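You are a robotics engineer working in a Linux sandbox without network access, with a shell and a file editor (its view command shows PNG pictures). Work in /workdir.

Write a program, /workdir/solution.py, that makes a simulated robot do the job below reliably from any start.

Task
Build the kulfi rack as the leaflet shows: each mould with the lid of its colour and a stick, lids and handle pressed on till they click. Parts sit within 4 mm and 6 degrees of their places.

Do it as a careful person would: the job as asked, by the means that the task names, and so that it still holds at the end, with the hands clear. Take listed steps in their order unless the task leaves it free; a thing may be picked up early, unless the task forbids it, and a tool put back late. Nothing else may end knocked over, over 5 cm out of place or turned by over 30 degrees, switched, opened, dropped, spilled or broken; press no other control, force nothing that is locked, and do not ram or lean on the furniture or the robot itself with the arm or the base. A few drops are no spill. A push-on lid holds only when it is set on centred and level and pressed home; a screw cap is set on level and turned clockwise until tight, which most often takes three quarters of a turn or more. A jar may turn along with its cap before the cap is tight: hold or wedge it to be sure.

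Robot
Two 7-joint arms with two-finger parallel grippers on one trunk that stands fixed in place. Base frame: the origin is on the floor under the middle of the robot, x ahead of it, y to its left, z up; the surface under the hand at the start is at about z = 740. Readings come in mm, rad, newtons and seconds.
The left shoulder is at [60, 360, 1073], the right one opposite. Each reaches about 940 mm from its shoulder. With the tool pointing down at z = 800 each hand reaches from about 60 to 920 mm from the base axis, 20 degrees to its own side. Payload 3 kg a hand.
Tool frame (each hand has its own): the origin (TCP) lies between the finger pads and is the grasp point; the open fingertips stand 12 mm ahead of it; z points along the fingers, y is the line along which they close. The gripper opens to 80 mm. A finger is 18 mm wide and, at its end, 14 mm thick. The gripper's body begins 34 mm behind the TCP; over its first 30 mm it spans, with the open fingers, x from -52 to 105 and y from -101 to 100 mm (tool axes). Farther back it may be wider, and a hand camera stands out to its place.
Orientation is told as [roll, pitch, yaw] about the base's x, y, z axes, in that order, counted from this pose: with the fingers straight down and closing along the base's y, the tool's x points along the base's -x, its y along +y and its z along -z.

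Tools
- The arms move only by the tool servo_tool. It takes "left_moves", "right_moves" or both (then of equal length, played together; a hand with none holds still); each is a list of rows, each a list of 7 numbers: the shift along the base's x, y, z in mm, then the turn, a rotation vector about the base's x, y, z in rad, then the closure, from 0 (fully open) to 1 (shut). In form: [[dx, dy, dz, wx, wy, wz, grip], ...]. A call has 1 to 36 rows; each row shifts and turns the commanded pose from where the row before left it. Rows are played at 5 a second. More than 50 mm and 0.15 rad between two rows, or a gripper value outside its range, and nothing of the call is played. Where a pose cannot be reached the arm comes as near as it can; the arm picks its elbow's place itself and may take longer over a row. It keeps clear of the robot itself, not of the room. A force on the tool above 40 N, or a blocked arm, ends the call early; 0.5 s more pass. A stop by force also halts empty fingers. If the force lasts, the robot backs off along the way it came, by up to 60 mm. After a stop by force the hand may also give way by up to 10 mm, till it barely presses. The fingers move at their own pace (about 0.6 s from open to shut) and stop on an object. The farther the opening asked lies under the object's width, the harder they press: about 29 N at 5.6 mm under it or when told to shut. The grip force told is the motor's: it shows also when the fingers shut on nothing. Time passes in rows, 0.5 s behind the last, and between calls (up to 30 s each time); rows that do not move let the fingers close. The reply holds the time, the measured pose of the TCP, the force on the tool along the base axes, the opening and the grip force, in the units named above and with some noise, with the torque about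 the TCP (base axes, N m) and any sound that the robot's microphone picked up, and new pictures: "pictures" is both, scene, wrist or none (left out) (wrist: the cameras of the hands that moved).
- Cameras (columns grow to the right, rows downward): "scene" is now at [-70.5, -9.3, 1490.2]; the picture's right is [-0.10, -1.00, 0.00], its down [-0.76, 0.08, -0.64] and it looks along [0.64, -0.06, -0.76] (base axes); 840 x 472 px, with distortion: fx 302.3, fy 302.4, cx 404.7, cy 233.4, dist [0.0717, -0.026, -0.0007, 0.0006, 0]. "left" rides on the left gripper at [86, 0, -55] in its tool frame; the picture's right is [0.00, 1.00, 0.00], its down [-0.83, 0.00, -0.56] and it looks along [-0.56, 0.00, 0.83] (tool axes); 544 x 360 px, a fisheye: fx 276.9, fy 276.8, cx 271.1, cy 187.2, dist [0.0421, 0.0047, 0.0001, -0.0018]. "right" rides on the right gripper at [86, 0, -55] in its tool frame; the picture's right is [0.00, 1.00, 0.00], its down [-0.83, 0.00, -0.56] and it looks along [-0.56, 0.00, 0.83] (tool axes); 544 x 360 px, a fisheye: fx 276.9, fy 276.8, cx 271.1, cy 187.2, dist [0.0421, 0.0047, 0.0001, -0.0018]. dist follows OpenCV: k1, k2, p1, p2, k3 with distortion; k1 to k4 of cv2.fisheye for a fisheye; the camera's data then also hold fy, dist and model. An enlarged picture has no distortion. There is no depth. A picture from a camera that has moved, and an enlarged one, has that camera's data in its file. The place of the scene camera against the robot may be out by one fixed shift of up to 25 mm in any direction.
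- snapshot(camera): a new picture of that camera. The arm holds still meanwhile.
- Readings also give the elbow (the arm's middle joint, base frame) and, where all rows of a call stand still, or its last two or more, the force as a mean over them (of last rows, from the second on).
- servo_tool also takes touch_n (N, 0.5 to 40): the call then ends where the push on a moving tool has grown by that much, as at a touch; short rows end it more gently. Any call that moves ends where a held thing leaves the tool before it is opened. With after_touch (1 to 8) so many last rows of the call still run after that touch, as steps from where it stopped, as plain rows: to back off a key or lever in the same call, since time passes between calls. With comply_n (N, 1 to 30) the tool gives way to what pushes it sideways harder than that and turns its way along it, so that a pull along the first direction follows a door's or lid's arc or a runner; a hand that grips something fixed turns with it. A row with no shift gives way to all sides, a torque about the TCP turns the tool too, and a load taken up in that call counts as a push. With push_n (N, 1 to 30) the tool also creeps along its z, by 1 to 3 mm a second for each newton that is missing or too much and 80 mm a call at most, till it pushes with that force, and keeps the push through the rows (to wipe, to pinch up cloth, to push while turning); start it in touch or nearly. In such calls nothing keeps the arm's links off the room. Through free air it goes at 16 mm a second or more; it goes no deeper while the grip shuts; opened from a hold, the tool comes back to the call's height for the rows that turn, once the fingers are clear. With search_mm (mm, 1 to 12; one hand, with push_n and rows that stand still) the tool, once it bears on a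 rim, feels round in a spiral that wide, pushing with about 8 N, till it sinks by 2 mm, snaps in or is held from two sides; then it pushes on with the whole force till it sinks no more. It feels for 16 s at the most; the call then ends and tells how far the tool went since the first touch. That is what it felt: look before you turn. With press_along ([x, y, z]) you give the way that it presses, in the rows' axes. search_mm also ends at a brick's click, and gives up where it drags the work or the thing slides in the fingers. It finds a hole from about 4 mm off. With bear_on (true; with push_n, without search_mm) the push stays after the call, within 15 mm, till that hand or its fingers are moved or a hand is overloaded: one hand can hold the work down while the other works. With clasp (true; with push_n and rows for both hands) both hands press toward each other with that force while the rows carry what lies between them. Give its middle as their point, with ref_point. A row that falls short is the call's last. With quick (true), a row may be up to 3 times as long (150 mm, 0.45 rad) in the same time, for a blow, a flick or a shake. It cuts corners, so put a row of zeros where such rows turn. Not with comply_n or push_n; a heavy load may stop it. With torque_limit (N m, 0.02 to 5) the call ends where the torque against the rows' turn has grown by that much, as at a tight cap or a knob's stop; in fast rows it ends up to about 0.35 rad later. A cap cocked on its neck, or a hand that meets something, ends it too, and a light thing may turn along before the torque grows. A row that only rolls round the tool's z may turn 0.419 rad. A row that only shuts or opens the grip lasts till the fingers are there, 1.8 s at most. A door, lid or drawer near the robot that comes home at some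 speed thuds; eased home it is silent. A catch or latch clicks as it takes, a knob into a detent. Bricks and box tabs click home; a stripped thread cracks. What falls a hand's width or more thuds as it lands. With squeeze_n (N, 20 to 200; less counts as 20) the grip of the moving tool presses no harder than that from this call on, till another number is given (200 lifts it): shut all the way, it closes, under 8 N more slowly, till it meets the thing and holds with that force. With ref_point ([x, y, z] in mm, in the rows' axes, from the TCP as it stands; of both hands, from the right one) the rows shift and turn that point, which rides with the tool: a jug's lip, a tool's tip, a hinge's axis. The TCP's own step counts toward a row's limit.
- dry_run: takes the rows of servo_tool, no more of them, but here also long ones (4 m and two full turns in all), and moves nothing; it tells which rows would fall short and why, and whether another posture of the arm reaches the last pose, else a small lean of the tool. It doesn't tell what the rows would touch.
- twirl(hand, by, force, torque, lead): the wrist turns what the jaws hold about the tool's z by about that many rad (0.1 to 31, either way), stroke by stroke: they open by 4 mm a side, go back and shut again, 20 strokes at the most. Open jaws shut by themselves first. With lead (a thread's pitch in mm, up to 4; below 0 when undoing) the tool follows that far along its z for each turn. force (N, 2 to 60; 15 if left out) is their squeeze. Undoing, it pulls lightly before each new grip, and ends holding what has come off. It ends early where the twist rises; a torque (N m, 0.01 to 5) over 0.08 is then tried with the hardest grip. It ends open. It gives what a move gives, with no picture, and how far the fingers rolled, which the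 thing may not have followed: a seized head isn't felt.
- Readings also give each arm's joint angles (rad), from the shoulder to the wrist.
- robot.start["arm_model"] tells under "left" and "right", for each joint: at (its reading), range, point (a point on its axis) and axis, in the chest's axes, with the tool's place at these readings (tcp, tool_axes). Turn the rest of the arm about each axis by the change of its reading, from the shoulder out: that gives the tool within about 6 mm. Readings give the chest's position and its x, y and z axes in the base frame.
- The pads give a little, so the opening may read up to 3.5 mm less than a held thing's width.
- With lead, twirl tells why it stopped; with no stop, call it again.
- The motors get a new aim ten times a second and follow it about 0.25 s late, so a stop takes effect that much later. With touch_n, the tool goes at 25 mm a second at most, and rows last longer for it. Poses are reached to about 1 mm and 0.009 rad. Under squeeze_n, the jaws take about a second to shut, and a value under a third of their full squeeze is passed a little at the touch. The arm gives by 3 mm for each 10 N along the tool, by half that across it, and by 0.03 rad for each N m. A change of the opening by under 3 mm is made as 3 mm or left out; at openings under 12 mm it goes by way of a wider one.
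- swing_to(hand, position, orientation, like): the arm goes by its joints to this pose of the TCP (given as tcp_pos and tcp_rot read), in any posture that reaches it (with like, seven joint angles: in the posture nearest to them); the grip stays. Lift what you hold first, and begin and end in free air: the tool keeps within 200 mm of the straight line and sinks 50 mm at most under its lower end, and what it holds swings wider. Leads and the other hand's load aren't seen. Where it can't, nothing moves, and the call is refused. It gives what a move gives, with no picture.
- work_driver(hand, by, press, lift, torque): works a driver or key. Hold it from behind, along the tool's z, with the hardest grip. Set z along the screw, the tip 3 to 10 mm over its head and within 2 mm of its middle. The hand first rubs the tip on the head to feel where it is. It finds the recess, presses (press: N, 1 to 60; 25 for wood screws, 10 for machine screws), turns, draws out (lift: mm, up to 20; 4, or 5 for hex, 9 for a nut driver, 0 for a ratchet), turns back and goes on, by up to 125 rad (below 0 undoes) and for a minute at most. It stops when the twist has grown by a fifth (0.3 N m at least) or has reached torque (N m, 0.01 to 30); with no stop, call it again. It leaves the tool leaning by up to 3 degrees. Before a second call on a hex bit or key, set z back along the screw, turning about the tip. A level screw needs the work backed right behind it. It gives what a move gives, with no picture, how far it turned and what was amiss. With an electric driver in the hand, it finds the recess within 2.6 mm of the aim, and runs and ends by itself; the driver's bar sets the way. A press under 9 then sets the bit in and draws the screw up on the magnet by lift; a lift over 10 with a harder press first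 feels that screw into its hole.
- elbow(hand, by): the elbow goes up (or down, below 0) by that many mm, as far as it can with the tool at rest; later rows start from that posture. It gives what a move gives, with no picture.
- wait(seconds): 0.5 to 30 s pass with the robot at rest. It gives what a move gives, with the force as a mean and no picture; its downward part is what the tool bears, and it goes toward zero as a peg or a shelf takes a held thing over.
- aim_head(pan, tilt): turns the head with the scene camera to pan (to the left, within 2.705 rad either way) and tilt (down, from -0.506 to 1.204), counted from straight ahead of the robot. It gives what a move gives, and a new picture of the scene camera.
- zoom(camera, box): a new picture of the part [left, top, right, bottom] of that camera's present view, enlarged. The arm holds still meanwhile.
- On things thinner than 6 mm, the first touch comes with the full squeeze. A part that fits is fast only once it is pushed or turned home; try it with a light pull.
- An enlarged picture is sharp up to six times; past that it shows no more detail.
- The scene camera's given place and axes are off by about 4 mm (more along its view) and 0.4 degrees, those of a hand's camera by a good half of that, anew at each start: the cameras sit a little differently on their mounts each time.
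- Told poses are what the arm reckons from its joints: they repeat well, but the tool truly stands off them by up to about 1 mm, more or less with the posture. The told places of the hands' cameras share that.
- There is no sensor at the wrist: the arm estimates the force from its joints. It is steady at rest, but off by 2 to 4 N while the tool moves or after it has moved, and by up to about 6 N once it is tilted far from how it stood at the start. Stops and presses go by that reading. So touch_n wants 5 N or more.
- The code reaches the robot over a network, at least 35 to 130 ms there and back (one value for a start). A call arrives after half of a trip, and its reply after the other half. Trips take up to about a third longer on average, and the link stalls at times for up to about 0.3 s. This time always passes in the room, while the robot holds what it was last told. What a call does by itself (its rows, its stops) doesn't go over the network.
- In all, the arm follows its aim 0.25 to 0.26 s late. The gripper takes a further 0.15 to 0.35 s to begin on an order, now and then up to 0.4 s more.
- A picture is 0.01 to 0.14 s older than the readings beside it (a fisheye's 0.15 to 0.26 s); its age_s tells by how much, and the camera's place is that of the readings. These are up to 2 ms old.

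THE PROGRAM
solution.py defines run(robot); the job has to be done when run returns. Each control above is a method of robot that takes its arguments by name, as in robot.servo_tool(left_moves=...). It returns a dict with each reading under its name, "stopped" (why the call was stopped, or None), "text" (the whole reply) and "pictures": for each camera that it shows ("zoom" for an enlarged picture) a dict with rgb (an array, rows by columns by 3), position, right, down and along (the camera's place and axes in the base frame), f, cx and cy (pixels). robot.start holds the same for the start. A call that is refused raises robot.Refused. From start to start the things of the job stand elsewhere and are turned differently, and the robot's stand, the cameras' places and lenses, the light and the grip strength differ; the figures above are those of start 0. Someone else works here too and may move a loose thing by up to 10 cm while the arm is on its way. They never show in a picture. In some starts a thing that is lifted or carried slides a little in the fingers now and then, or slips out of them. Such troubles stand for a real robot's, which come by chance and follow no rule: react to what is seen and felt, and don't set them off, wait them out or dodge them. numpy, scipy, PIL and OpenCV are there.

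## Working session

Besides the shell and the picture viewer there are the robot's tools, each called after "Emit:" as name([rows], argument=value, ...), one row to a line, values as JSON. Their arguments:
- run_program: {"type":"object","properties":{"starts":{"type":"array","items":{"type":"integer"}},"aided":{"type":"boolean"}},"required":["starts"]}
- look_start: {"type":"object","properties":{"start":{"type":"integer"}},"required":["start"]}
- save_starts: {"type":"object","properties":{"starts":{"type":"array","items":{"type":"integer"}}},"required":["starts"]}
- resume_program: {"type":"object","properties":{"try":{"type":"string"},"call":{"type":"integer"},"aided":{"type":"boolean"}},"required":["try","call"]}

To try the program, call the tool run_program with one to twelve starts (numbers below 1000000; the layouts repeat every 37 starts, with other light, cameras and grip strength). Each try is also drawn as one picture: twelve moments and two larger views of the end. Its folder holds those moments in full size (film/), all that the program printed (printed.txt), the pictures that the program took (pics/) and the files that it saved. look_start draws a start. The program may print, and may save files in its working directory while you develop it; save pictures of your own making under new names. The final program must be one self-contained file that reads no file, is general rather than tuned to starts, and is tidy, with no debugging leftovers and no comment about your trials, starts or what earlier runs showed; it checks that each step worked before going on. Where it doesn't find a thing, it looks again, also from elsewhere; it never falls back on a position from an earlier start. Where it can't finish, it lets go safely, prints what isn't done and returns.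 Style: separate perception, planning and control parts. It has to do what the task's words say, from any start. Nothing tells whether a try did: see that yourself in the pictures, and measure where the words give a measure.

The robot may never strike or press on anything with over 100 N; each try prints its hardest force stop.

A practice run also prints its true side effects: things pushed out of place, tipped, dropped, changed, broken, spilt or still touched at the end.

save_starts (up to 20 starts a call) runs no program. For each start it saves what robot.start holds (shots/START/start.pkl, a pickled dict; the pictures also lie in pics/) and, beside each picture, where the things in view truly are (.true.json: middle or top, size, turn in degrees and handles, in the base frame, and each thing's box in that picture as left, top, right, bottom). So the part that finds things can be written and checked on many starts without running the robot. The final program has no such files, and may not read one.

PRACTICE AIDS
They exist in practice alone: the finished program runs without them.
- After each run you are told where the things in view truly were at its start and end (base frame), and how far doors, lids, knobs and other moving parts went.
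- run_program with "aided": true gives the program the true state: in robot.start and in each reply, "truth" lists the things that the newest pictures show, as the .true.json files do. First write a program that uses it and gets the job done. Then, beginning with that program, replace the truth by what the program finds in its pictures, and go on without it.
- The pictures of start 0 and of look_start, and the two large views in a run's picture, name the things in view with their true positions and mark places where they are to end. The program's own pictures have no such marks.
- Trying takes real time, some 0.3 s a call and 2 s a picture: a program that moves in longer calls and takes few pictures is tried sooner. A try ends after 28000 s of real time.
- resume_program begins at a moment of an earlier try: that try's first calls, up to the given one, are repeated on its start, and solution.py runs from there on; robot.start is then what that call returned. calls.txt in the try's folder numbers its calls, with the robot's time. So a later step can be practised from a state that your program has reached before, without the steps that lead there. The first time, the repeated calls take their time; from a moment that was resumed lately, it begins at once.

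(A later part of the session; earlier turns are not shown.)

```bash
cd /workdir; cat src/b_fit.py
```

```text
# ======================================================================================
# Perception: measuring a part by its edges
# ======================================================================================

# Colours as (middle and half width of the hue in degrees), saturation range, value range.
PAINTS = {
    "orange": ((30, 16), (0.64, 2), (0.3, 2)), "green": ((103, 52), (0.26, 2), (0.18, 2)),
    "pink": ((347, 24), (0.17, 0.66), (0.35, 2)), "purple": ((285, 36), (0.2, 2), (0.15, 2)),
    "red": ((2, 13), (0.58, 2), (0.25, 2)), "pale": ((0, 999), (-1, 0.27), (0.36, 2)),
    "black": ((0, 999), (-1, 2), (-1, 0.25))}
DIRECTIONS = 12
RAY_STEPS = np.r_[np.geomspace(0.4, 20, 20), np.arange(24, 330, 4.0)]


class View:
    """A picture with the camera that took it. The correction mends the told camera pose."""

    def __init__(self, picture, correction=np.eye(4)):
        self.picture = picture
        self.rgb = np.asarray(picture["rgb"], np.float32)
        self.told = make_pose(picture["position"])
        axes = np.array([picture[axis] for axis in ("right", "down", "along")]).T
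        self.told[:3, :3] = Rotation.from_matrix(axes).as_matrix()
        self.pose = self.told @ correction
        self._evidence, self._smooth, self._paint = {}, {}, {}

    @property
    def eye(self):
        return self.pose[:3, 3]

    def project(self, points, pose=None):
        picture, model = self.picture, self.picture.get("model")
        x, y, z = np.moveaxis(inside_frame(self.pose if pose is None else pose, points), -1, 0)
        z = np.maximum(z, 1.0)
        x, y = x / z, y / z
        if model == "fisheye":
            radius = np.hypot(x, y) + 1e-9
            angle = np.arctan(radius)
            gain = angle * np.polyval([*picture["dist"][::-1], 1], angle ** 2) / radius
            x, y = x * gain, y * gain
        elif model is not None:
            k1, k2, p1, p2, k3 = picture["dist"]
            r2 = np.minimum(x * x + y * y, 3.0)
            gain = 1 + k1 * r2 + k2 * r2 ** 2 + k3 * r2 ** 3
            x, y = (x * gain + 2 * p1 * x * y + p2 * (r2 + 2 * x * x),
                    y * gain + p1 * (r2 + 2 * y * y) + 2 * p2 * x * y)
        return np.stack([picture["f"] * x + picture["cx"] - 0.5,
                         picture.get("fy", picture["f"]) * y + picture["cy"] - 0.5], -1)

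    def shows(self, pixels, border=3):
        height, width = self.rgb.shape[:2]
        return ((pixels >= border) & (pixels < (width - border, height - border))).all(-1)

    def scale(self, points):
        """Pixels per mm at these points."""
        return self.picture["f"] / np.linalg.norm(points - self.eye, axis=-1)

    def smooth(self, sigma):
        if sigma not in self._smooth:
            self._smooth[sigma] = cv2.GaussianBlur(self.rgb, (0, 0), sigma)
        return self._smooth[sigma]

    def paint(self, name):
        """A map, from 0 to 1, of how well each pixel has the named colour."""
        if name not in self._paint:
            hue, saturation, value = cv2.split(cv2.cvtColor(self.smooth(0.8) / 255, cv2.COLOR_RGB2HSV))
            (middle, width), *bands = PAINTS[name]
            share = np.clip((width - abs((hue - middle + 180) % 360 - 180)) / 8 + 0.5, 0, 1)
            for channel, (low, high) in zip((saturation, value), bands):
                share *= np.clip(np.minimum(channel - low, high - channel) / 0.1 + 0.5, 0, 1)
            self._paint[name] = share
        return self._paint[name]

    def evidence(self, shrink):
        """For each direction a map, from 0 to 1, of how clearly an edge faces that way."""
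        if shrink not in self._evidence:
            small = cv2.resize(self.rgb, None, fx=1 / shrink, fy=1 / shrink,
                               interpolation=cv2.INTER_AREA)
            gy, gx = np.gradient(cv2.GaussianBlur(small, (0, 0), 0.8), axis=(0, 1))
            xx, xy, yy = (gx * gx).sum(-1), (gx * gy).sum(-1), (gy * gy).sum(-1)
            maps = []
            for a in np.arange(DIRECTIONS) * np.pi / DIRECTIONS:
                c, s = float(np.cos(a)), float(np.sin(a))
                across = np.maximum(c * c * xx + 2 * c * s * xy + s * s * yy, 0)
                maps.append(across / (across + 6 * (xx + yy - across) + 60))
            self._evidence[shrink] = np.array(maps)
        return self._evidence[shrink]


def visible_edges(view, thing, others):
    """Those edge points of a thing that the view shows, with their normals in the picture."""
    points, tangents = thing.shape.edges(inside_frame(thing.pose, view.eye))
    world = carry(thing.pose, points)
    pixels = view.project(world)
    along = unit(view.project(carry(thing.pose, points + 0.2 * tangents)) - pixels)
    steps = RAY_STEPS[RAY_STEPS < np.linalg.norm(thing.middle - view.eye)]
    rays = world[:, None] + steps[:, None] * unit(view.eye - world)[:, None]
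    seen = view.shows(pixels)
    for blocker in [thing, *others]:
        seen[seen] = ~blocker.contains(rays[seen]).any(1)
    return points[seen], along[seen] @ np.array([[0, 1.0], [-1, 0]])


@dataclass
class Matches:
    """Edge points of a shape, and where a view shows an edge next to each of them."""
    view: View
    points: np.ndarray
    normals: np.ndarray
    pixels: np.ndarray
    weights: np.ndarray
    scale: np.ndarray

    def misses(self, pose, camera=None):
        """How far, in mm, each point lies beside its edge if the shape has this pose."""
        off = self.view.project(carry(pose, self.points), camera) - self.pixels
        return (off * self.normals).sum(1) / self.scale


def match_edges(view, pose, points, normals, reach):
    """Looks for the nearest clear edge within reach (mm) across each edge point."""
    world = carry(pose, points)
    pixels, scale = view.project(world), view.scale(world)
    span = max(2.5, reach * np.median(scale))
    offsets = np.linspace(-1.5 * span, 1.5 * span, 2 * int(min(3 * span, 24)) + 1)
    step = offsets[1] - offsets[0]
    image = view.smooth(0.8 if step < 0.9 else 1.5)
    beside = normals[:, ::-1] * (1, -1)
    profiles = 0
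    for side in (-1.5, 0, 1.5):
        grid = (pixels + side * beside)[:, None] + offsets[:, None] * normals[:, None]
        profiles += cv2.remap(image, grid.astype(np.float32), None, cv2.INTER_CUBIC,
                              borderMode=cv2.BORDER_REPLICATE) / 3
    slope = np.linalg.norm(np.gradient(profiles, step, axis=1), axis=2)
    before, here, after = slope[:, :-2], slope[:, 1:-1], slope[:, 2:]
    merit = ((here >= before) & (here > after)) * np.sqrt(here)
    merit *= np.exp(-(offsets[1:-1] / span) ** 2)
    best = np.arange(len(points)), merit.argmax(1)
    bend = np.minimum(before[best] - 2 * here[best] + after[best], -1e-6)
    offset = offsets[1:-1][best[1]] + step * np.clip((before[best] - after[best]) / bend / 2, -1, 1)
    weights = (merit[best] > 0) * here[best] ** 2 / (here[best] ** 2 + 3.5 ** 2)
    return Matches(view, points, normals, pixels + offset[:, None] * normals, weights, scale)


def solve(residuals, sigmas, start, tolerance):
    """The parameters that make the residuals small, outliers aside, and stay near zero."""
    sigmas = np.asarray(sigmas, float)

    def robust(scaled):
        misses, weights = residuals(scaled * sigmas)
        damped = misses / np.sqrt(1 + (misses / tolerance) ** 2)
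        return np.r_[weights * damped / 0.7, scaled]

    return least_squares(robust, start / sigmas, method="lm", max_nfev=120).x * sigmas


@dataclass
class Freedom:
    """How a thing may lie off its assumed pose: shifts along and turns about a frame's axes.

    The whole of each range is searched; each sigma tells how far off it is expected to be.
    """
    frame: np.ndarray
    ranges: tuple
    sigmas: tuple

    def move(self, pose, by):
        return self.frame @ make_pose(by[:3], by[3:]) @ np.linalg.inv(self.frame) @ pose


@dataclass
class Fit:
    pose: np.ndarray
    quality: float = 0.0
    matches: list = field(default_factory=list)


def scan(view, thing, freedom, points, normals, count):
    """Tries the whole range of the freedom coarsely; gives the best few offsets."""
    local = inside_frame(freedom.frame, carry(thing.pose, points))
    ranges = np.array(freedom.ranges, float)
    levers = np.r_[1, 1, 1, [np.linalg.norm(np.cross(a, local), axis=1).mean() for a in np.eye(3)]]
    scale = float(view.scale(thing.middle))
    step = max(0.8, 1 / scale)
    while np.prod(2 * np.ceil(ranges * levers / step) + 1) > 16000:
        step *= 1.15
    counts = np.ceil(ranges * levers / step).astype(int)
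    axes = [np.linspace(-r, r, 2 * n + 1) for r, n in zip(ranges, counts)]
    offsets = np.stack(np.meshgrid(*axes, indexing="ij"), -1).reshape(-1, 6)
    shrink = max(1, round(0.7 * step * scale))
    maps = view.evidence(shrink)
    some = slice(None, None, max(1, len(points) // 110))
    turns = Rotation.from_rotvec(offsets[:, 3:]).as_matrix()
    moved = local[some] @ turns.transpose(0, 2, 1) + offsets[:, None, :3]
    cells = np.rint((view.project(carry(freedom.frame, moved)) + 0.5) / shrink - 0.5).astype(int)
    cells = np.clip(cells, 0, (maps.shape[2] - 1, maps.shape[1] - 1))
    facing = np.rint(np.arctan2(normals[some, 1], normals[some, 0]) / np.pi * DIRECTIONS)
    score = maps[facing.astype(int) % DIRECTIONS, cells[..., 1], cells[..., 0]].mean(1)
    score -= 0.01 * ((offsets / freedom.sigmas) ** 2).sum(1)
    grid = score.reshape(2 * counts + 1)
    peaks = np.flatnonzero(grid == ndimage.maximum_filter(grid, np.where(counts > 0, 5, 1)))
    return offsets[peaks[np.argsort(-score[peaks])[:count]]], step


def measure(views, thing, freedom, others=(), tries=3):
    """Fits a thing to the views. The quality is the share of its edges that were found."""
    edges = [visible_edges(view, thing, others) for view in views]
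    widest = int(np.argmax([len(points) for points, _ in edges]))
    best, best_score = Fit(thing.pose), -np.inf
    if len(edges[widest][0]) < 12:
        return best
    starts, step = scan(views[widest], thing, freedom, *edges[widest], tries)
    for by in starts:
        for turn, reach in enumerate((2 * step, 1.4 * step, step, 0.6, 0.5)):
            pose = freedom.move(thing.pose, by)
            if turn % 2 == 0:
                edges = [visible_edges(view, replace(thing, pose=pose), others) for view in views]
            matches = [match_edges(view, pose, *found, reach)
                       for view, found in zip(views, edges) if len(found[0]) > 5]
            if not matches:
                break
            weights = np.concatenate([m.weights for m in matches])
            tolerance = max(0.5 * reach, 0.7 / np.median(matches[0].scale))

            def residuals(offset):
                moved = freedom.move(thing.pose, offset)
                return np.concatenate([m.misses(moved) for m in matches]), weights

            by = solve(residuals, freedom.sigmas, by, tolerance)
        else:
            quality = np.mean(weights * np.exp(-0.5 * (residuals(by)[0] / tolerance) ** 2))
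            score = quality - 0.01 * ((by / freedom.sigmas) ** 2).sum()
            if score > best_score:
                best, best_score = Fit(freedom.move(thing.pose, by), quality, matches), score
    return best


def calibrate(sightings, level):
    """The camera correction that makes all sightings of the deck agree, and the deck's pose.

    Each sighting is a view and the deck's pose as measured in it. The deck lies at that level.
    """
    ends = np.array([(x, 0, 5) for x in PIN_PLACES])
    seen = [inside_frame(view.pose, carry(pose, ends)) for view, pose in sightings]
    first = sightings[0][1]

    def unpack(p):
        return (make_pose(p[:3], p[3:6]),
                upright(first[0, 3] + p[6], first[1, 3] + p[7], level, yaw_of(first) + p[8]))

    def residuals(p):
        correction, pose = unpack(p)
        misses = [carry(view.told @ correction, points) - carry(pose, ends)
                  for (view, _), points in zip(sightings, seen)]
        return np.ravel(misses), 1.4

    offset = np.zeros(9)
    for tolerance in (20.0, 1.5):
        offset = solve(residuals, (2, 2, 4, 0.004, 0.004, 0.004, 30, 30, 1), offset, tolerance)
    return *unpack(offset), np.sqrt(np.mean(residuals(offset)[0] ** 2))
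```

```bash
cd /workdir; cat src/c_find.py
```

```text
# ======================================================================================
# Perception: finding a part anywhere in a picture
# ======================================================================================

@dataclass
class Stance:
    """A way for a part to rest, and the colours that it then shows.

    Each probe is (points, colour, whether they should have it); no colour means the part's
    own. The points of a round part are given with x toward the camera. A part that is not
    round looks the same again after the given turn.
    """
    shape: Shape
    rest: np.ndarray
    probes: list
    turn: float = 0.0


def spread(xs, ys, zs):
    return np.array(list(itertools.product(xs, ys, zs)), float)


def on_leaflet(xs, heights):
    return np.array([(x, h * np.sin(LEAFLET_LEAN), h * np.cos(LEAFLET_LEAN))
                     for x in xs for h in heights])


DECK_ON_TRAY = Stance(DECK, upright(0, 0, TABLE + 20), [
    (spread((-108, 0, 108), (-17, 17), [5]), "pale", True),
    (spread(MOULD_PLACES.values(), (-6, 6), [4]), "pale", False),
    (spread((-130, -54, 54, 130), (-19, 19), [5]), "pale", True),
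    (np.vstack([spread((-100, 0, 100), (-38, 38), [3]), spread((-148, 148), (-15, 15), [3])]),
     "pale", False)], np.pi)
BASE_ON_TABLE = Stance(BASE, upright(0, 0, TABLE), [
    (spread((-100, 0, 100), (-30, 30), [10]), "pale", True),
    (spread((-128, -81, -27, 27, 81, 128), (-28, 0, 28), [10]), "pale", True),
    (spread((-100, -35, 35, 100), (-53, 53), [8]), "pale", False),
    (spread((-150, 150), (-25, 25), [8]), "pale", False)], np.pi)
HANDLE_ON_TRAY = Stance(HANDLE, upright(0, 0, TABLE + 9), [
    (spread((-36, -12, 12, 36), [0], [103.5]), "red", True),
    (spread(PIN_PLACES, [0], (6, 14)), "red", True),
    (spread((-60, 60), [0], [103.5]), "red", False)], np.pi)
HOLDER_ON_TABLE = Stance(FULL_HOLDER, upright(0, 0, TABLE + 8), [
    (spread(POST_STANDS[:1], [0], (22, 29, 36)), "black", True),
    (spread(POST_STANDS[1:], [0], (22, 29, 36)), "black", True),
    (spread((-58, -12, 0, 12, 58), (-12, 12), [29]), "black", False)], 2 * np.pi)
MOULD_STANDING = Stance(MOULD, upright(0, 0, TABLE), [
    (circle(11, 85, 9)[0], "", True),
    (np.array([(19, 0, 70), (16.5, 9.5, 70), (16.5, -9.5, 70)]), "", True),
    (spread([16], (-5, 0, 5), (25, 42)), "", False),
    (np.vstack([spread((-8, 4), (-29, 29), [85]), [(-30, 0, 85)]]), "", False)])
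LID_FLAT = Stance(LID, upright(0, 0, TABLE), [
    (circle(17, 12, 9)[0], "", True),
    (np.vstack([spread((-8, 8), (-31, 31), [6]), [(31, 0, 0), (-31, 0, 12)]]), "", False)])
LEAFLET_STANDING = Stance(LEAFLET, upright(0, 0, TABLE), [
    (on_leaflet((-195, -10, 195), [8]), "pale", True),
    (spread((-190, -120, -40, 40, 120, 190), [-14], [0]), "pale", False),
    (on_leaflet((-200, 200), (25, 60, 100, 150, 220)), "pale", True),
    (np.vstack([on_leaflet((-224, 224), [4]), spread((-224, 224), [-8], [0])]), "pale", False)],
    2 * np.pi)


def colour_score(view, stance, colour, x, y, yaw):
    """For each place and turn, how well the colours there match the stance's probes."""
    score, live = np.ones(len(x)), np.arange(len(x))
    for points, paint, wanted in stance.probes:
        cos, sin = np.cos(yaw[live, None]), np.sin(yaw[live, None])
        px, py, pz = points.T
        world = np.stack(np.broadcast_arrays(x[live, None] + cos * px - sin * py,
                                             y[live, None] + sin * px + cos * py,
                                             stance.rest[2, 3] + pz), -1)
        pixels = np.rint(view.project(world)).astype(int)
        shown = view.shows(pixels, 0)
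        pixels[~shown] = 0
        share = view.paint(paint or colour)[pixels[..., 1], pixels[..., 0]]
        score[live] *= np.where(shown, share if wanted else 1 - share, 0.4 * (not wanted)).mean(1)
        live = live[score[live] > 0.15]
    return np.where(score > 0.15, score, 0)


def spot(view, stance, colour, centre, radius):
    """Yields the likeliest poses of a part near the centre, judged by colour alone."""
    step = 3.5 if stance.shape.half_length < 100 else 6.0
    x, y = np.mgrid[-radius:radius:step, -radius:radius:step].reshape(2, -1)
    x, y = np.array([x, y])[:, np.hypot(x, y) < radius] + np.array(centre)[:2, None]
    if stance.turn:
        yaws = np.arange(0, stance.turn, 1.4 * step / stance.shape.half_length)
        scores = np.array([colour_score(view, stance, colour, x, y, x * 0 + yaw) for yaw in yaws])
    else:
        yaws = np.arctan2(view.eye[1] - y, view.eye[0] - x)
        scores = colour_score(view, stance, colour, x, y, yaws)[None]
    turns, places = np.nonzero(scores)
    scores = scores[turns, places]
    x, y, yaws = x[places], y[places], yaws[turns if stance.turn else places]
    while scores.any():
        best = scores.argmax()
        yield scores[best], upright(x[best], y[best], 0, yaws[best]) @ stance.rest
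        same = np.hypot(x - x[best], y - y[best]) < 20
        scores[same & (abs(wrap(yaws - yaws[best])) < np.pi / 2)] = 0


def resting_freedom(thing, turns, reach, height=1.5):
    """Freedom of a thing that rests on something: it may lie off sideways and be turned."""
    turn = min(reach / thing.shape.half_length, 0.2) if turns else 0
    return Freedom(make_pose(thing.middle), (reach, reach, height * (height > 2), 0, 0, turn),
                   (2 * reach, 2 * reach, height, 0.002, 0.002, 2 * turn + 1e-3))


def is_hidden(view, thing, others):
    """Whether most of a thing's upper side lies behind other things."""
    top = carry(thing.pose, thing.shape.balls[:, :3])
    top = top[top[:, 2] >= np.median(top[:, 2])][::3]
    rays = top[:, None] + RAY_STEPS[:, None] * unit(view.eye - top)[:, None]
    return np.any([other.contains(rays).any(1) for other in others], axis=0).mean() > 0.6


def find(view, stance, colour, centre, radius, others=(), height=1.5):
    """Where the view may show the part near the centre: (score, pose), the best first."""
    found = []
    for colours, pose in itertools.islice(spot(view, stance, colour, centre, radius), 25):
        thing = Thing("", stance.shape, pose)
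        if len(found) == 6 or any(score > 0.9 * colours ** 0.5 for score, _ in found):
            break
        if not is_hidden(view, thing, others):
            freedom = resting_freedom(thing, stance.turn > 0, 10, height)
            fit = measure([view], thing, freedom, others, tries=1 + (stance.turn > 0))
            found.append((fit.quality * colours ** 0.5, fit.pose))
    return sorted(found, key=lambda item: -item[0])


def wall_distance(view, leaflet):
    """How far behind the leaflet's foot the pale wall stands, judged by the table's back edge."""
    depths = np.arange(190, 300, 5)
    pixels = np.rint(view.project(carry(leaflet, spread((270, 290, 310), depths, [0])))).astype(int)
    shown = view.shows(pixels, 0)
    pixels[~shown] = 0
    pale = np.where(shown, view.paint("pale")[pixels[:, 1], pixels[:, 0]], 1).reshape(3, -1)
    return depths[np.argmax(pale.mean(0) > 0.5)] + 18
```

```bash
cd /workdir; cat src/d_plan.py; cat src/e_control.py
```

```text
# ======================================================================================
# Planning
# ======================================================================================

SIDES = {"left": 1, "right": -1}
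FINGERS_DOWN = np.diag([-1.0, 1, -1, 1])
UPPER_ARM, FOREARM, WRIST_OFFSET, WRIST_TO_TCP = 326.6, 392.8, 88.0, 207.0
WRIST_ROLL = 158 * DEG
MAX_TILT = 58 * DEG


@dataclass
class Kind:
    """How a kind of part is taken and put in."""
    shape: Shape
    grip_height: float      # of the TCP over the part's bottom
    width: float            # between the closed fingers
    opening: float          # between the fingers as they come down
    depth: float            # by which it goes into its seat
    hover: float            # height over its seat from which both are looked at
    grip_yaw: float = None  # of the tool against the part; none if the part is round
    max_pitch: float = MAX_TILT
    rolls: tuple = (0.0,)
    shallow: float = 0.0    # by which slanting fingers may stop short of its axis
    snaps: bool = False

    def spins(self):
        """The turns about its own axis that leave the part as it is."""
        return np.arange(0, 360, 7.5 if self.grip_yaw is None else 180) * DEG

    def grips(self):
        """The tool poses in the part's frame that leave the hand's body clear of the part."""
        for pitch, roll in itertools.product(np.arange(-56, 57, 7) * DEG, self.rolls):
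            grip = (upright(0, 0, self.grip_height, self.grip_yaw or 0)
                    @ make_pose(turn=(roll, 0, 0)) @ make_pose(turn=(0, pitch, 0)) @ FINGERS_DOWN
                    @ make_pose((0, 0, -self.shallow * abs(np.sin(pitch)))))
            gaps = box_distance(HAND_BODY, inside_frame(grip, self.shape.balls[:, :3]))
            if abs(pitch) <= self.max_pitch and np.min(gaps - self.shape.balls[:, 3]) > 3:
                yield grip


POSTS = Kind(POST, 40, 18, 36, 16, 45)
DECKS = Kind(DECK, 4, 14, 30, 18, 50, grip_yaw=np.pi / 2, max_pitch=35 * DEG)
MOULDS = Kind(MOULD, 74, 41, 62, 53, 85, shallow=8)
LIDS = Kind(LID, 13.5, 47, 64, 8, 50, shallow=3, snaps=True)
STICKS = Kind(STICK, 117, 5, 22, 91, 125)
HANDLES = Kind(HANDLE, 103.5, 15, 36, 14, 45, grip_yaw=0.0, max_pitch=16 * DEG,
               rolls=(-24 * DEG, 24 * DEG), snaps=True)


def shoulder_of(side):
    return np.array([60.0, 360.0 * SIDES[side], 1073.0])


def posture(side, tool):
    """Rough posture of an arm, elbow up: flange, wrist, elbow and the roll from its middle."""
    shoulder, axis = shoulder_of(side), tool[:3, 2]
    flange, elbow = tool[:3, 3] - WRIST_TO_TCP * axis, shoulder
    for _ in range(3):
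        back = unit(elbow - flange - (elbow - flange) @ axis * axis)
        wrist = flange + WRIST_OFFSET * back
        span, along = np.linalg.norm(wrist - shoulder), unit(wrist - shoulder)
        ahead = np.clip((span ** 2 + UPPER_ARM ** 2 - FOREARM ** 2) / (2 * span), 0, UPPER_ARM)
        rise = np.sqrt(UPPER_ARM ** 2 - ahead ** 2) * unit(UP - along[2] * along)
        elbow = shoulder + ahead * along + rise
    roll = np.arctan2(-np.cross(back, tool[:3, 0]) @ axis, back @ tool[:3, 0])
    return flange, wrist, elbow, wrap(roll + 45 * DEG * SIDES[side])


def heading(side, tool):
    """The tool's turn about the vertical, counted so that the wrist needs no full turn."""
    offset = tool[:3, 3] - shoulder_of(side)
    near = np.arctan2(offset[1], offset[0]) - 45 * DEG * SIDES[side] + posture(side, tool)[3]
    return near + wrap(np.arctan2(-tool[0, 1], tool[1, 1]) - near)


def strain(side, tool):
    """How awkward a tool pose is for an arm; infinite if it is out of reach."""
    _, wrist, _, roll = posture(side, tool)
    offset = wrist - shoulder_of(side)
    span, tilt = np.linalg.norm(offset), np.arccos(-np.clip(tool[2, 2], -1, 1))
    if span > UPPER_ARM + FOREARM - 1 or abs(roll) > WRIST_ROLL or tilt > MAX_TILT + 0.01:
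        return np.inf
    outward = unit(offset * (1, 1, 0))
    terms = [(span - 650) / 22, (320 - np.hypot(*offset[:2])) / 30, (abs(roll) - 125 * DEG) / (20 * DEG),
             abs(tool[:3, 2] @ np.cross(UP, outward)) / 0.45, -tool[:3, 2] @ outward / 0.4,
             tilt / 0.6, (100 - SIDES[side] * tool[1, 3]) / 170, abs(roll) / 3]
    return float((np.maximum(terms, 0) ** 2).sum())


def between(side, start, goal, shares):
    """Poses on the straight way from start to goal."""
    turns = [heading(side, pose) for pose in (start, goal)]
    tilts = [Rotation.from_matrix((upright(0, 0, 0, -turn) @ pose @ FINGERS_DOWN)[:3, :3])
             .as_rotvec() for turn, pose in zip(turns, (start, goal))]
    ends = np.c_[[start[:3, 3], goal[:3, 3]], turns, tilts]
    rows = ends[0] + np.asarray(shares)[:, None] * (ends[1] - ends[0])
    radii = np.linalg.norm(ends[:, :2] - shoulder_of(side)[:2], axis=1)
    offsets = rows[:, :2] - shoulder_of(side)[:2]
    least = np.interp(shares, (0, 1), np.minimum(radii, 380))[:, None]
    rows[:, :2] += unit(offsets) * np.maximum(least - np.linalg.norm(offsets, axis=1)[:, None], 0)
    return [upright(*row[:4]) @ make_pose(turn=row[4:]) @ FINGERS_DOWN for row in rows]


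def extent(side, start, goal):
    """Length and turn of the straight way from start to goal."""
    tilt = np.arccos(np.clip(start[:3, 2] @ goal[:3, 2], -1, 1))
    poses = between(side, start, goal, (0, 0.01))
    turn = 100 * Rotation.from_matrix(poses[1][:3, :3] @ poses[0][:3, :3].T).magnitude()
    return np.linalg.norm(goal[:3, 3] - start[:3, 3]), max(turn, tilt)


class Obstacles:
    """The things that a hand has to keep clear of, as a cloud of small balls."""

    def __init__(self, things):
        self.balls = np.vstack([thing.balls() for thing in things] + [[0, 0, 0, 0]])
        self.tree = cKDTree(self.balls[:, :3])

    def near(self, tool, radius=260):
        return self.balls[self.tree.query_ball_point(carry(tool, (0, 0, -110)), radius)]

    def hand_gap(self, tool, opening, sweep=False):
        """Least distance of the hand from the balls; with sweep, also on its way straight up."""
        balls = self.near(tool)
        if sweep:
            high = balls[balls[:, 2] > tool[2, 3] + 45]
            balls = np.vstack([balls] + [high - (0, 0, drop, 0) for drop in (20, 40, 65)])
        local = inside_frame(tool, balls[:, :3])
        close = (abs(local - (25, 0, -140)) < (125, 140, 190)).all(1)
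        boxes = np.vstack([HAND_BODY, finger_boxes(opening)])
        return np.min(box_distance(boxes, local[close]) - balls[close, 3], initial=40)

    def arm_gap(self, side, tool):
        flange, wrist, elbow, _ = posture(side, tool)
        hinge = 75 * unit(np.cross(tool[:3, 2], wrist - flange))
        spine = np.vstack([flange, wrist + hinge, wrist - hinge, np.linspace(wrist, elbow, 8)])
        return min(self.tree.query(spine)[0].min(), spine[:, 2].min() - TABLE - 20) - 68

    def load_gap(self, thing):
        balls = thing.balls()
        return np.min(self.tree.query(balls[:, :3])[0] - balls[:, 3]) - 4


def table_gaps(tool, opening):
    """Height over the table of the lowest corner of the fingers, and of the rest of the hand."""
    return [(carry(tool, boxes.mean(1))[:, 2]
             - (boxes[:, 1] - boxes[:, 0]) / 2 @ abs(tool[2, :3])).min() - TABLE
            for boxes in (finger_boxes(opening), HAND_BODY)]


def crowding(obstacles, tool, opening):
    """How tight it is for a hand that comes straight down to this pose; infinite if too tight."""
    gap, low = obstacles.hand_gap(tool, opening, sweep=True), table_gaps(tool, opening)[1]
    if gap < 2.5 or low < 8:
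        return np.inf
    return (max(16 - gap, 0) / 4.5) ** 2 + (max(45 - low, 0) / 18) ** 2


def above_table(tool):
    """The tool pose, drawn back along the fingers as far as they need to clear the table."""
    lack = max(1.5 - table_gaps(tool, 0)[0], 0)
    return tool @ make_pose((0, 0, lack / tool[2, 2]))


@dataclass
class Transfer:
    """A way to take a part and set it down: the tool's pose in the part's frame at both ends."""
    cost: float
    side: str
    pick: np.ndarray
    place: np.ndarray


def plan_transfers(kind, start, goal, obstacles, sides):
    """The ways to bring a part from its start pose to its goal pose, the best first."""
    tightness = {}

    def best_spins(side, pose, grip):
        options = [upright(0, 0, 0, spin) @ grip for spin in kind.spins()]
        options = [(strain(side, pose @ spun), spun) for spun in options
                   if abs(abs((pose @ spun)[2, 1]) - abs(grip[2, 1])) < 0.08]
        best = (np.inf, None)
        for cost, spun in sorted(options, key=lambda option: option[0]):
            if cost >= best[0]:
                break
            key = (pose @ spun).tobytes()
            if key not in tightness:
                tightness[key] = crowding(obstacles, above_table(pose @ spun), kind.opening)
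            gap = obstacles.arm_gap(side, pose @ spun)
            cost += tightness[key] + ((max(45 - gap, 0) / 12) ** 2 if gap > 0 else np.inf)
            if cost < best[0]:
                best = (cost, spun)
        return best

    plans = []
    for grip, side in itertools.product(kind.grips(), sides):
        pick_cost, pick = best_spins(side, start, grip)
        place_cost, place = best_spins(side, goal, grip) if pick is not None else (0, None)
        if place is not None:
            turn = abs(heading(side, goal @ place) - heading(side, start @ pick))
            plans.append(Transfer(pick_cost + place_cost + turn, side, pick, place))
    return sorted(plans, key=lambda plan: plan.cost)


def plan_route(side, start, goal, obstacles, opening, load=None):
    """Corner poses of the lowest clear way: straight up, across and straight down.

    The load is the held thing with its pose in the tool's frame.
    """
    def is_clear(tool):
        if obstacles.hand_gap(tool, opening) < 14 or obstacles.arm_gap(side, tool) < 5:
            return False
        if load is None:
            return table_gaps(tool, opening)[0] > 55
        held = replace(load, pose=tool @ load.pose)
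        return obstacles.load_gap(held) > 12 and held.balls()[:, 2].min() > TABLE + 50

    for level in np.arange(min(start[2, 3], goal[2, 3]), 1200, 20):
        rise, fall = [shifted(pose, (0, 0, max(level - pose[2, 3], 0))) for pose in (start, goal)]
        length, turn = extent(side, rise, fall)
        shares = np.linspace(0, 1, 2 + int(length / 15 + turn / 0.12))
        if all(is_clear(tool) for tool in between(side, rise, fall, shares)):
            break
    return [rise, fall, goal]


# ======================================================================================
# Control
# ======================================================================================

ROWS_PER_CALL = 36
FULL_OPENING = 80.0


class Setback(Exception):
    """Something did not go as planned; the step can be tried again."""


def sounds_in(reply):
    return " ".join(line for line in reply["text"].splitlines() if line.startswith("heard"))


def row_between(start, goal, closure):
    turn = Rotation.from_matrix(goal[:3, :3] @ start[:3, :3].T).as_rotvec()
    return [float(value) for value in (*(goal[:3, 3] - start[:3, 3]), *turn, closure)]


def zoom_box(view, points, margin, smallest):
    """A square of the view's picture round these points, or what of it fits the picture."""
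    height, width = view.rgb.shape[:2]
    pixels = np.clip(view.project(points), 0, (width, height))
    pad = margin * view.scale(points)[:, None]
    low, high = (pixels - pad).min(0), (pixels + pad).max(0)
    half = np.minimum(max((high - low).max(), smallest), (width, height)) / 2
    centre = np.clip((low + high) / 2, half, (width, height) - half)
    return [int(round(value)) for value in (*(centre - half), *(centre + half))]


class Arm:
    """One arm with its gripper and its camera."""

    def __init__(self, robot, side):
        self.robot, self.side = robot, side
        self.read(robot.start)
        self.aim, self.opening = self.pose, FULL_OPENING
        self.picture = robot.start["pictures"][side]
        self.mount = np.linalg.inv(self.pose) @ View(self.picture).told
        self.correction = np.eye(4)
        self.calibrated = False
        self.heard = ""

    def read(self, reply):
        self.pose = make_pose(reply[self.side + "_tcp_pos"])
        self.pose[:3, :3] = Rotation.from_euler("xyz", reply[self.side + "_tcp_rot"]).as_matrix()
        self.pose = self.pose @ FINGERS_DOWN
        self.gap = reply[self.side + "_finger_gap"]
        self.force = np.array(reply[self.side + "_wrist_force"])

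    def rows(self, poses):
        closure = 1 - self.opening / FULL_OPENING
        return [row_between(a, b, closure) for a, b in zip([self.aim, *poses], poses)]

    def play(self, poses, **options):
        """Commands these poses one after the other; tells why it stopped early, if it did."""
        for first in range(0, len(poses), ROWS_PER_CALL):
            chunk = poses[first:first + ROWS_PER_CALL]
            reply = self.robot.servo_tool(**{self.side + "_moves": self.rows(chunk)}, **options)
            self.read(reply)
            self.heard += sounds_in(reply)
            self.aim = chunk[-1]
            if reply["stopped"] or "push_n" in options:
                self.aim = self.pose
                return reply["stopped"]
        return None

    def legs(self, corners, step):
        """Poses along straight legs, each of which starts and ends gently."""
        poses = []
        for start, goal in zip([self.aim, *corners], corners):
            length, turn = extent(self.side, start, goal)
            if length > 0.05 or turn > 0.0005:
                count = int(np.pi / 2 * max(length / step, turn / (step / 320))) + 1
                shares = (1 - np.cos(np.pi * np.arange(1, count + 1) / count)) / 2
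                poses += between(self.side, start, goal, shares)
        return poses

    def move(self, *corners, step=40):
        """Moves through free air, and takes note of how far the arm lags behind its aim."""
        stopped = self.play(self.legs(corners, step) + [corners[-1]])
        if stopped:
            raise Setback(f"the {self.side} arm was stopped: {stopped}")
        miss = np.linalg.norm(self.pose[:3, 3] - self.aim[:3, 3])
        self.aim, = between(self.side, self.aim, self.pose, [1.0 if miss > 1.5 else 0.3])
        return miss

    def go_to(self, goal, within=1.0):
        """Moves straight to a pose and corrects what is left, sideways above all."""
        for _ in range(3):
            self.move(goal, step=20)
            miss = self.pose[:3, 3] - goal[:3, 3]
            if np.linalg.norm(miss * (1, 1, 0.4)) < within:
                return
        if np.linalg.norm(miss) > 3:
            raise Setback(f"the {self.side} arm falls short of its goal")

    def lower(self, level, touch, step=4.0):
        """Sinks straight down to that level, or till it bears on something with that force."""
        drop = self.aim[2, 3] - level
        depths = np.linspace(0, drop, int(max(drop, 0) / step) + 2)[1:]
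        return self.play([shifted(self.aim, -depth * UP) for depth in depths], touch_n=touch)

    def feel_for_hole(self, push):
        """Feels round in a spiral till the held part sinks."""
        self.play([self.aim] * 3, push_n=push, search_mm=4, press_along=[0, 0, -1])

    def set_fingers(self, opening):
        self.opening = opening
        self.play([self.aim] * 3)

    def reaches(self, corners):
        """Whether the arm can follow a way, as far as a dry run tells."""
        poses = []
        for start, goal in zip([self.aim, *corners], corners):
            poses += between(self.side, start, goal, (1 / 3, 2 / 3, 1))
        reply = self.robot.dry_run(**{self.side + "_moves": self.rows(poses)})
        return "short" not in reply["text"]

    def look(self, points=None, margin=8):
        """An enlarged picture of these points, or the whole picture."""
        if points is None:
            return View(self.robot.snapshot(camera=self.side)["pictures"][self.side],
                        self.correction)
        whole = View(self.picture)
        whole.pose = self.pose @ self.mount @ self.correction
        reply = self.robot.zoom(camera=self.side, box=zoom_box(whole, points, margin, 90))
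        return View(reply["pictures"]["zoom"], self.correction)
```

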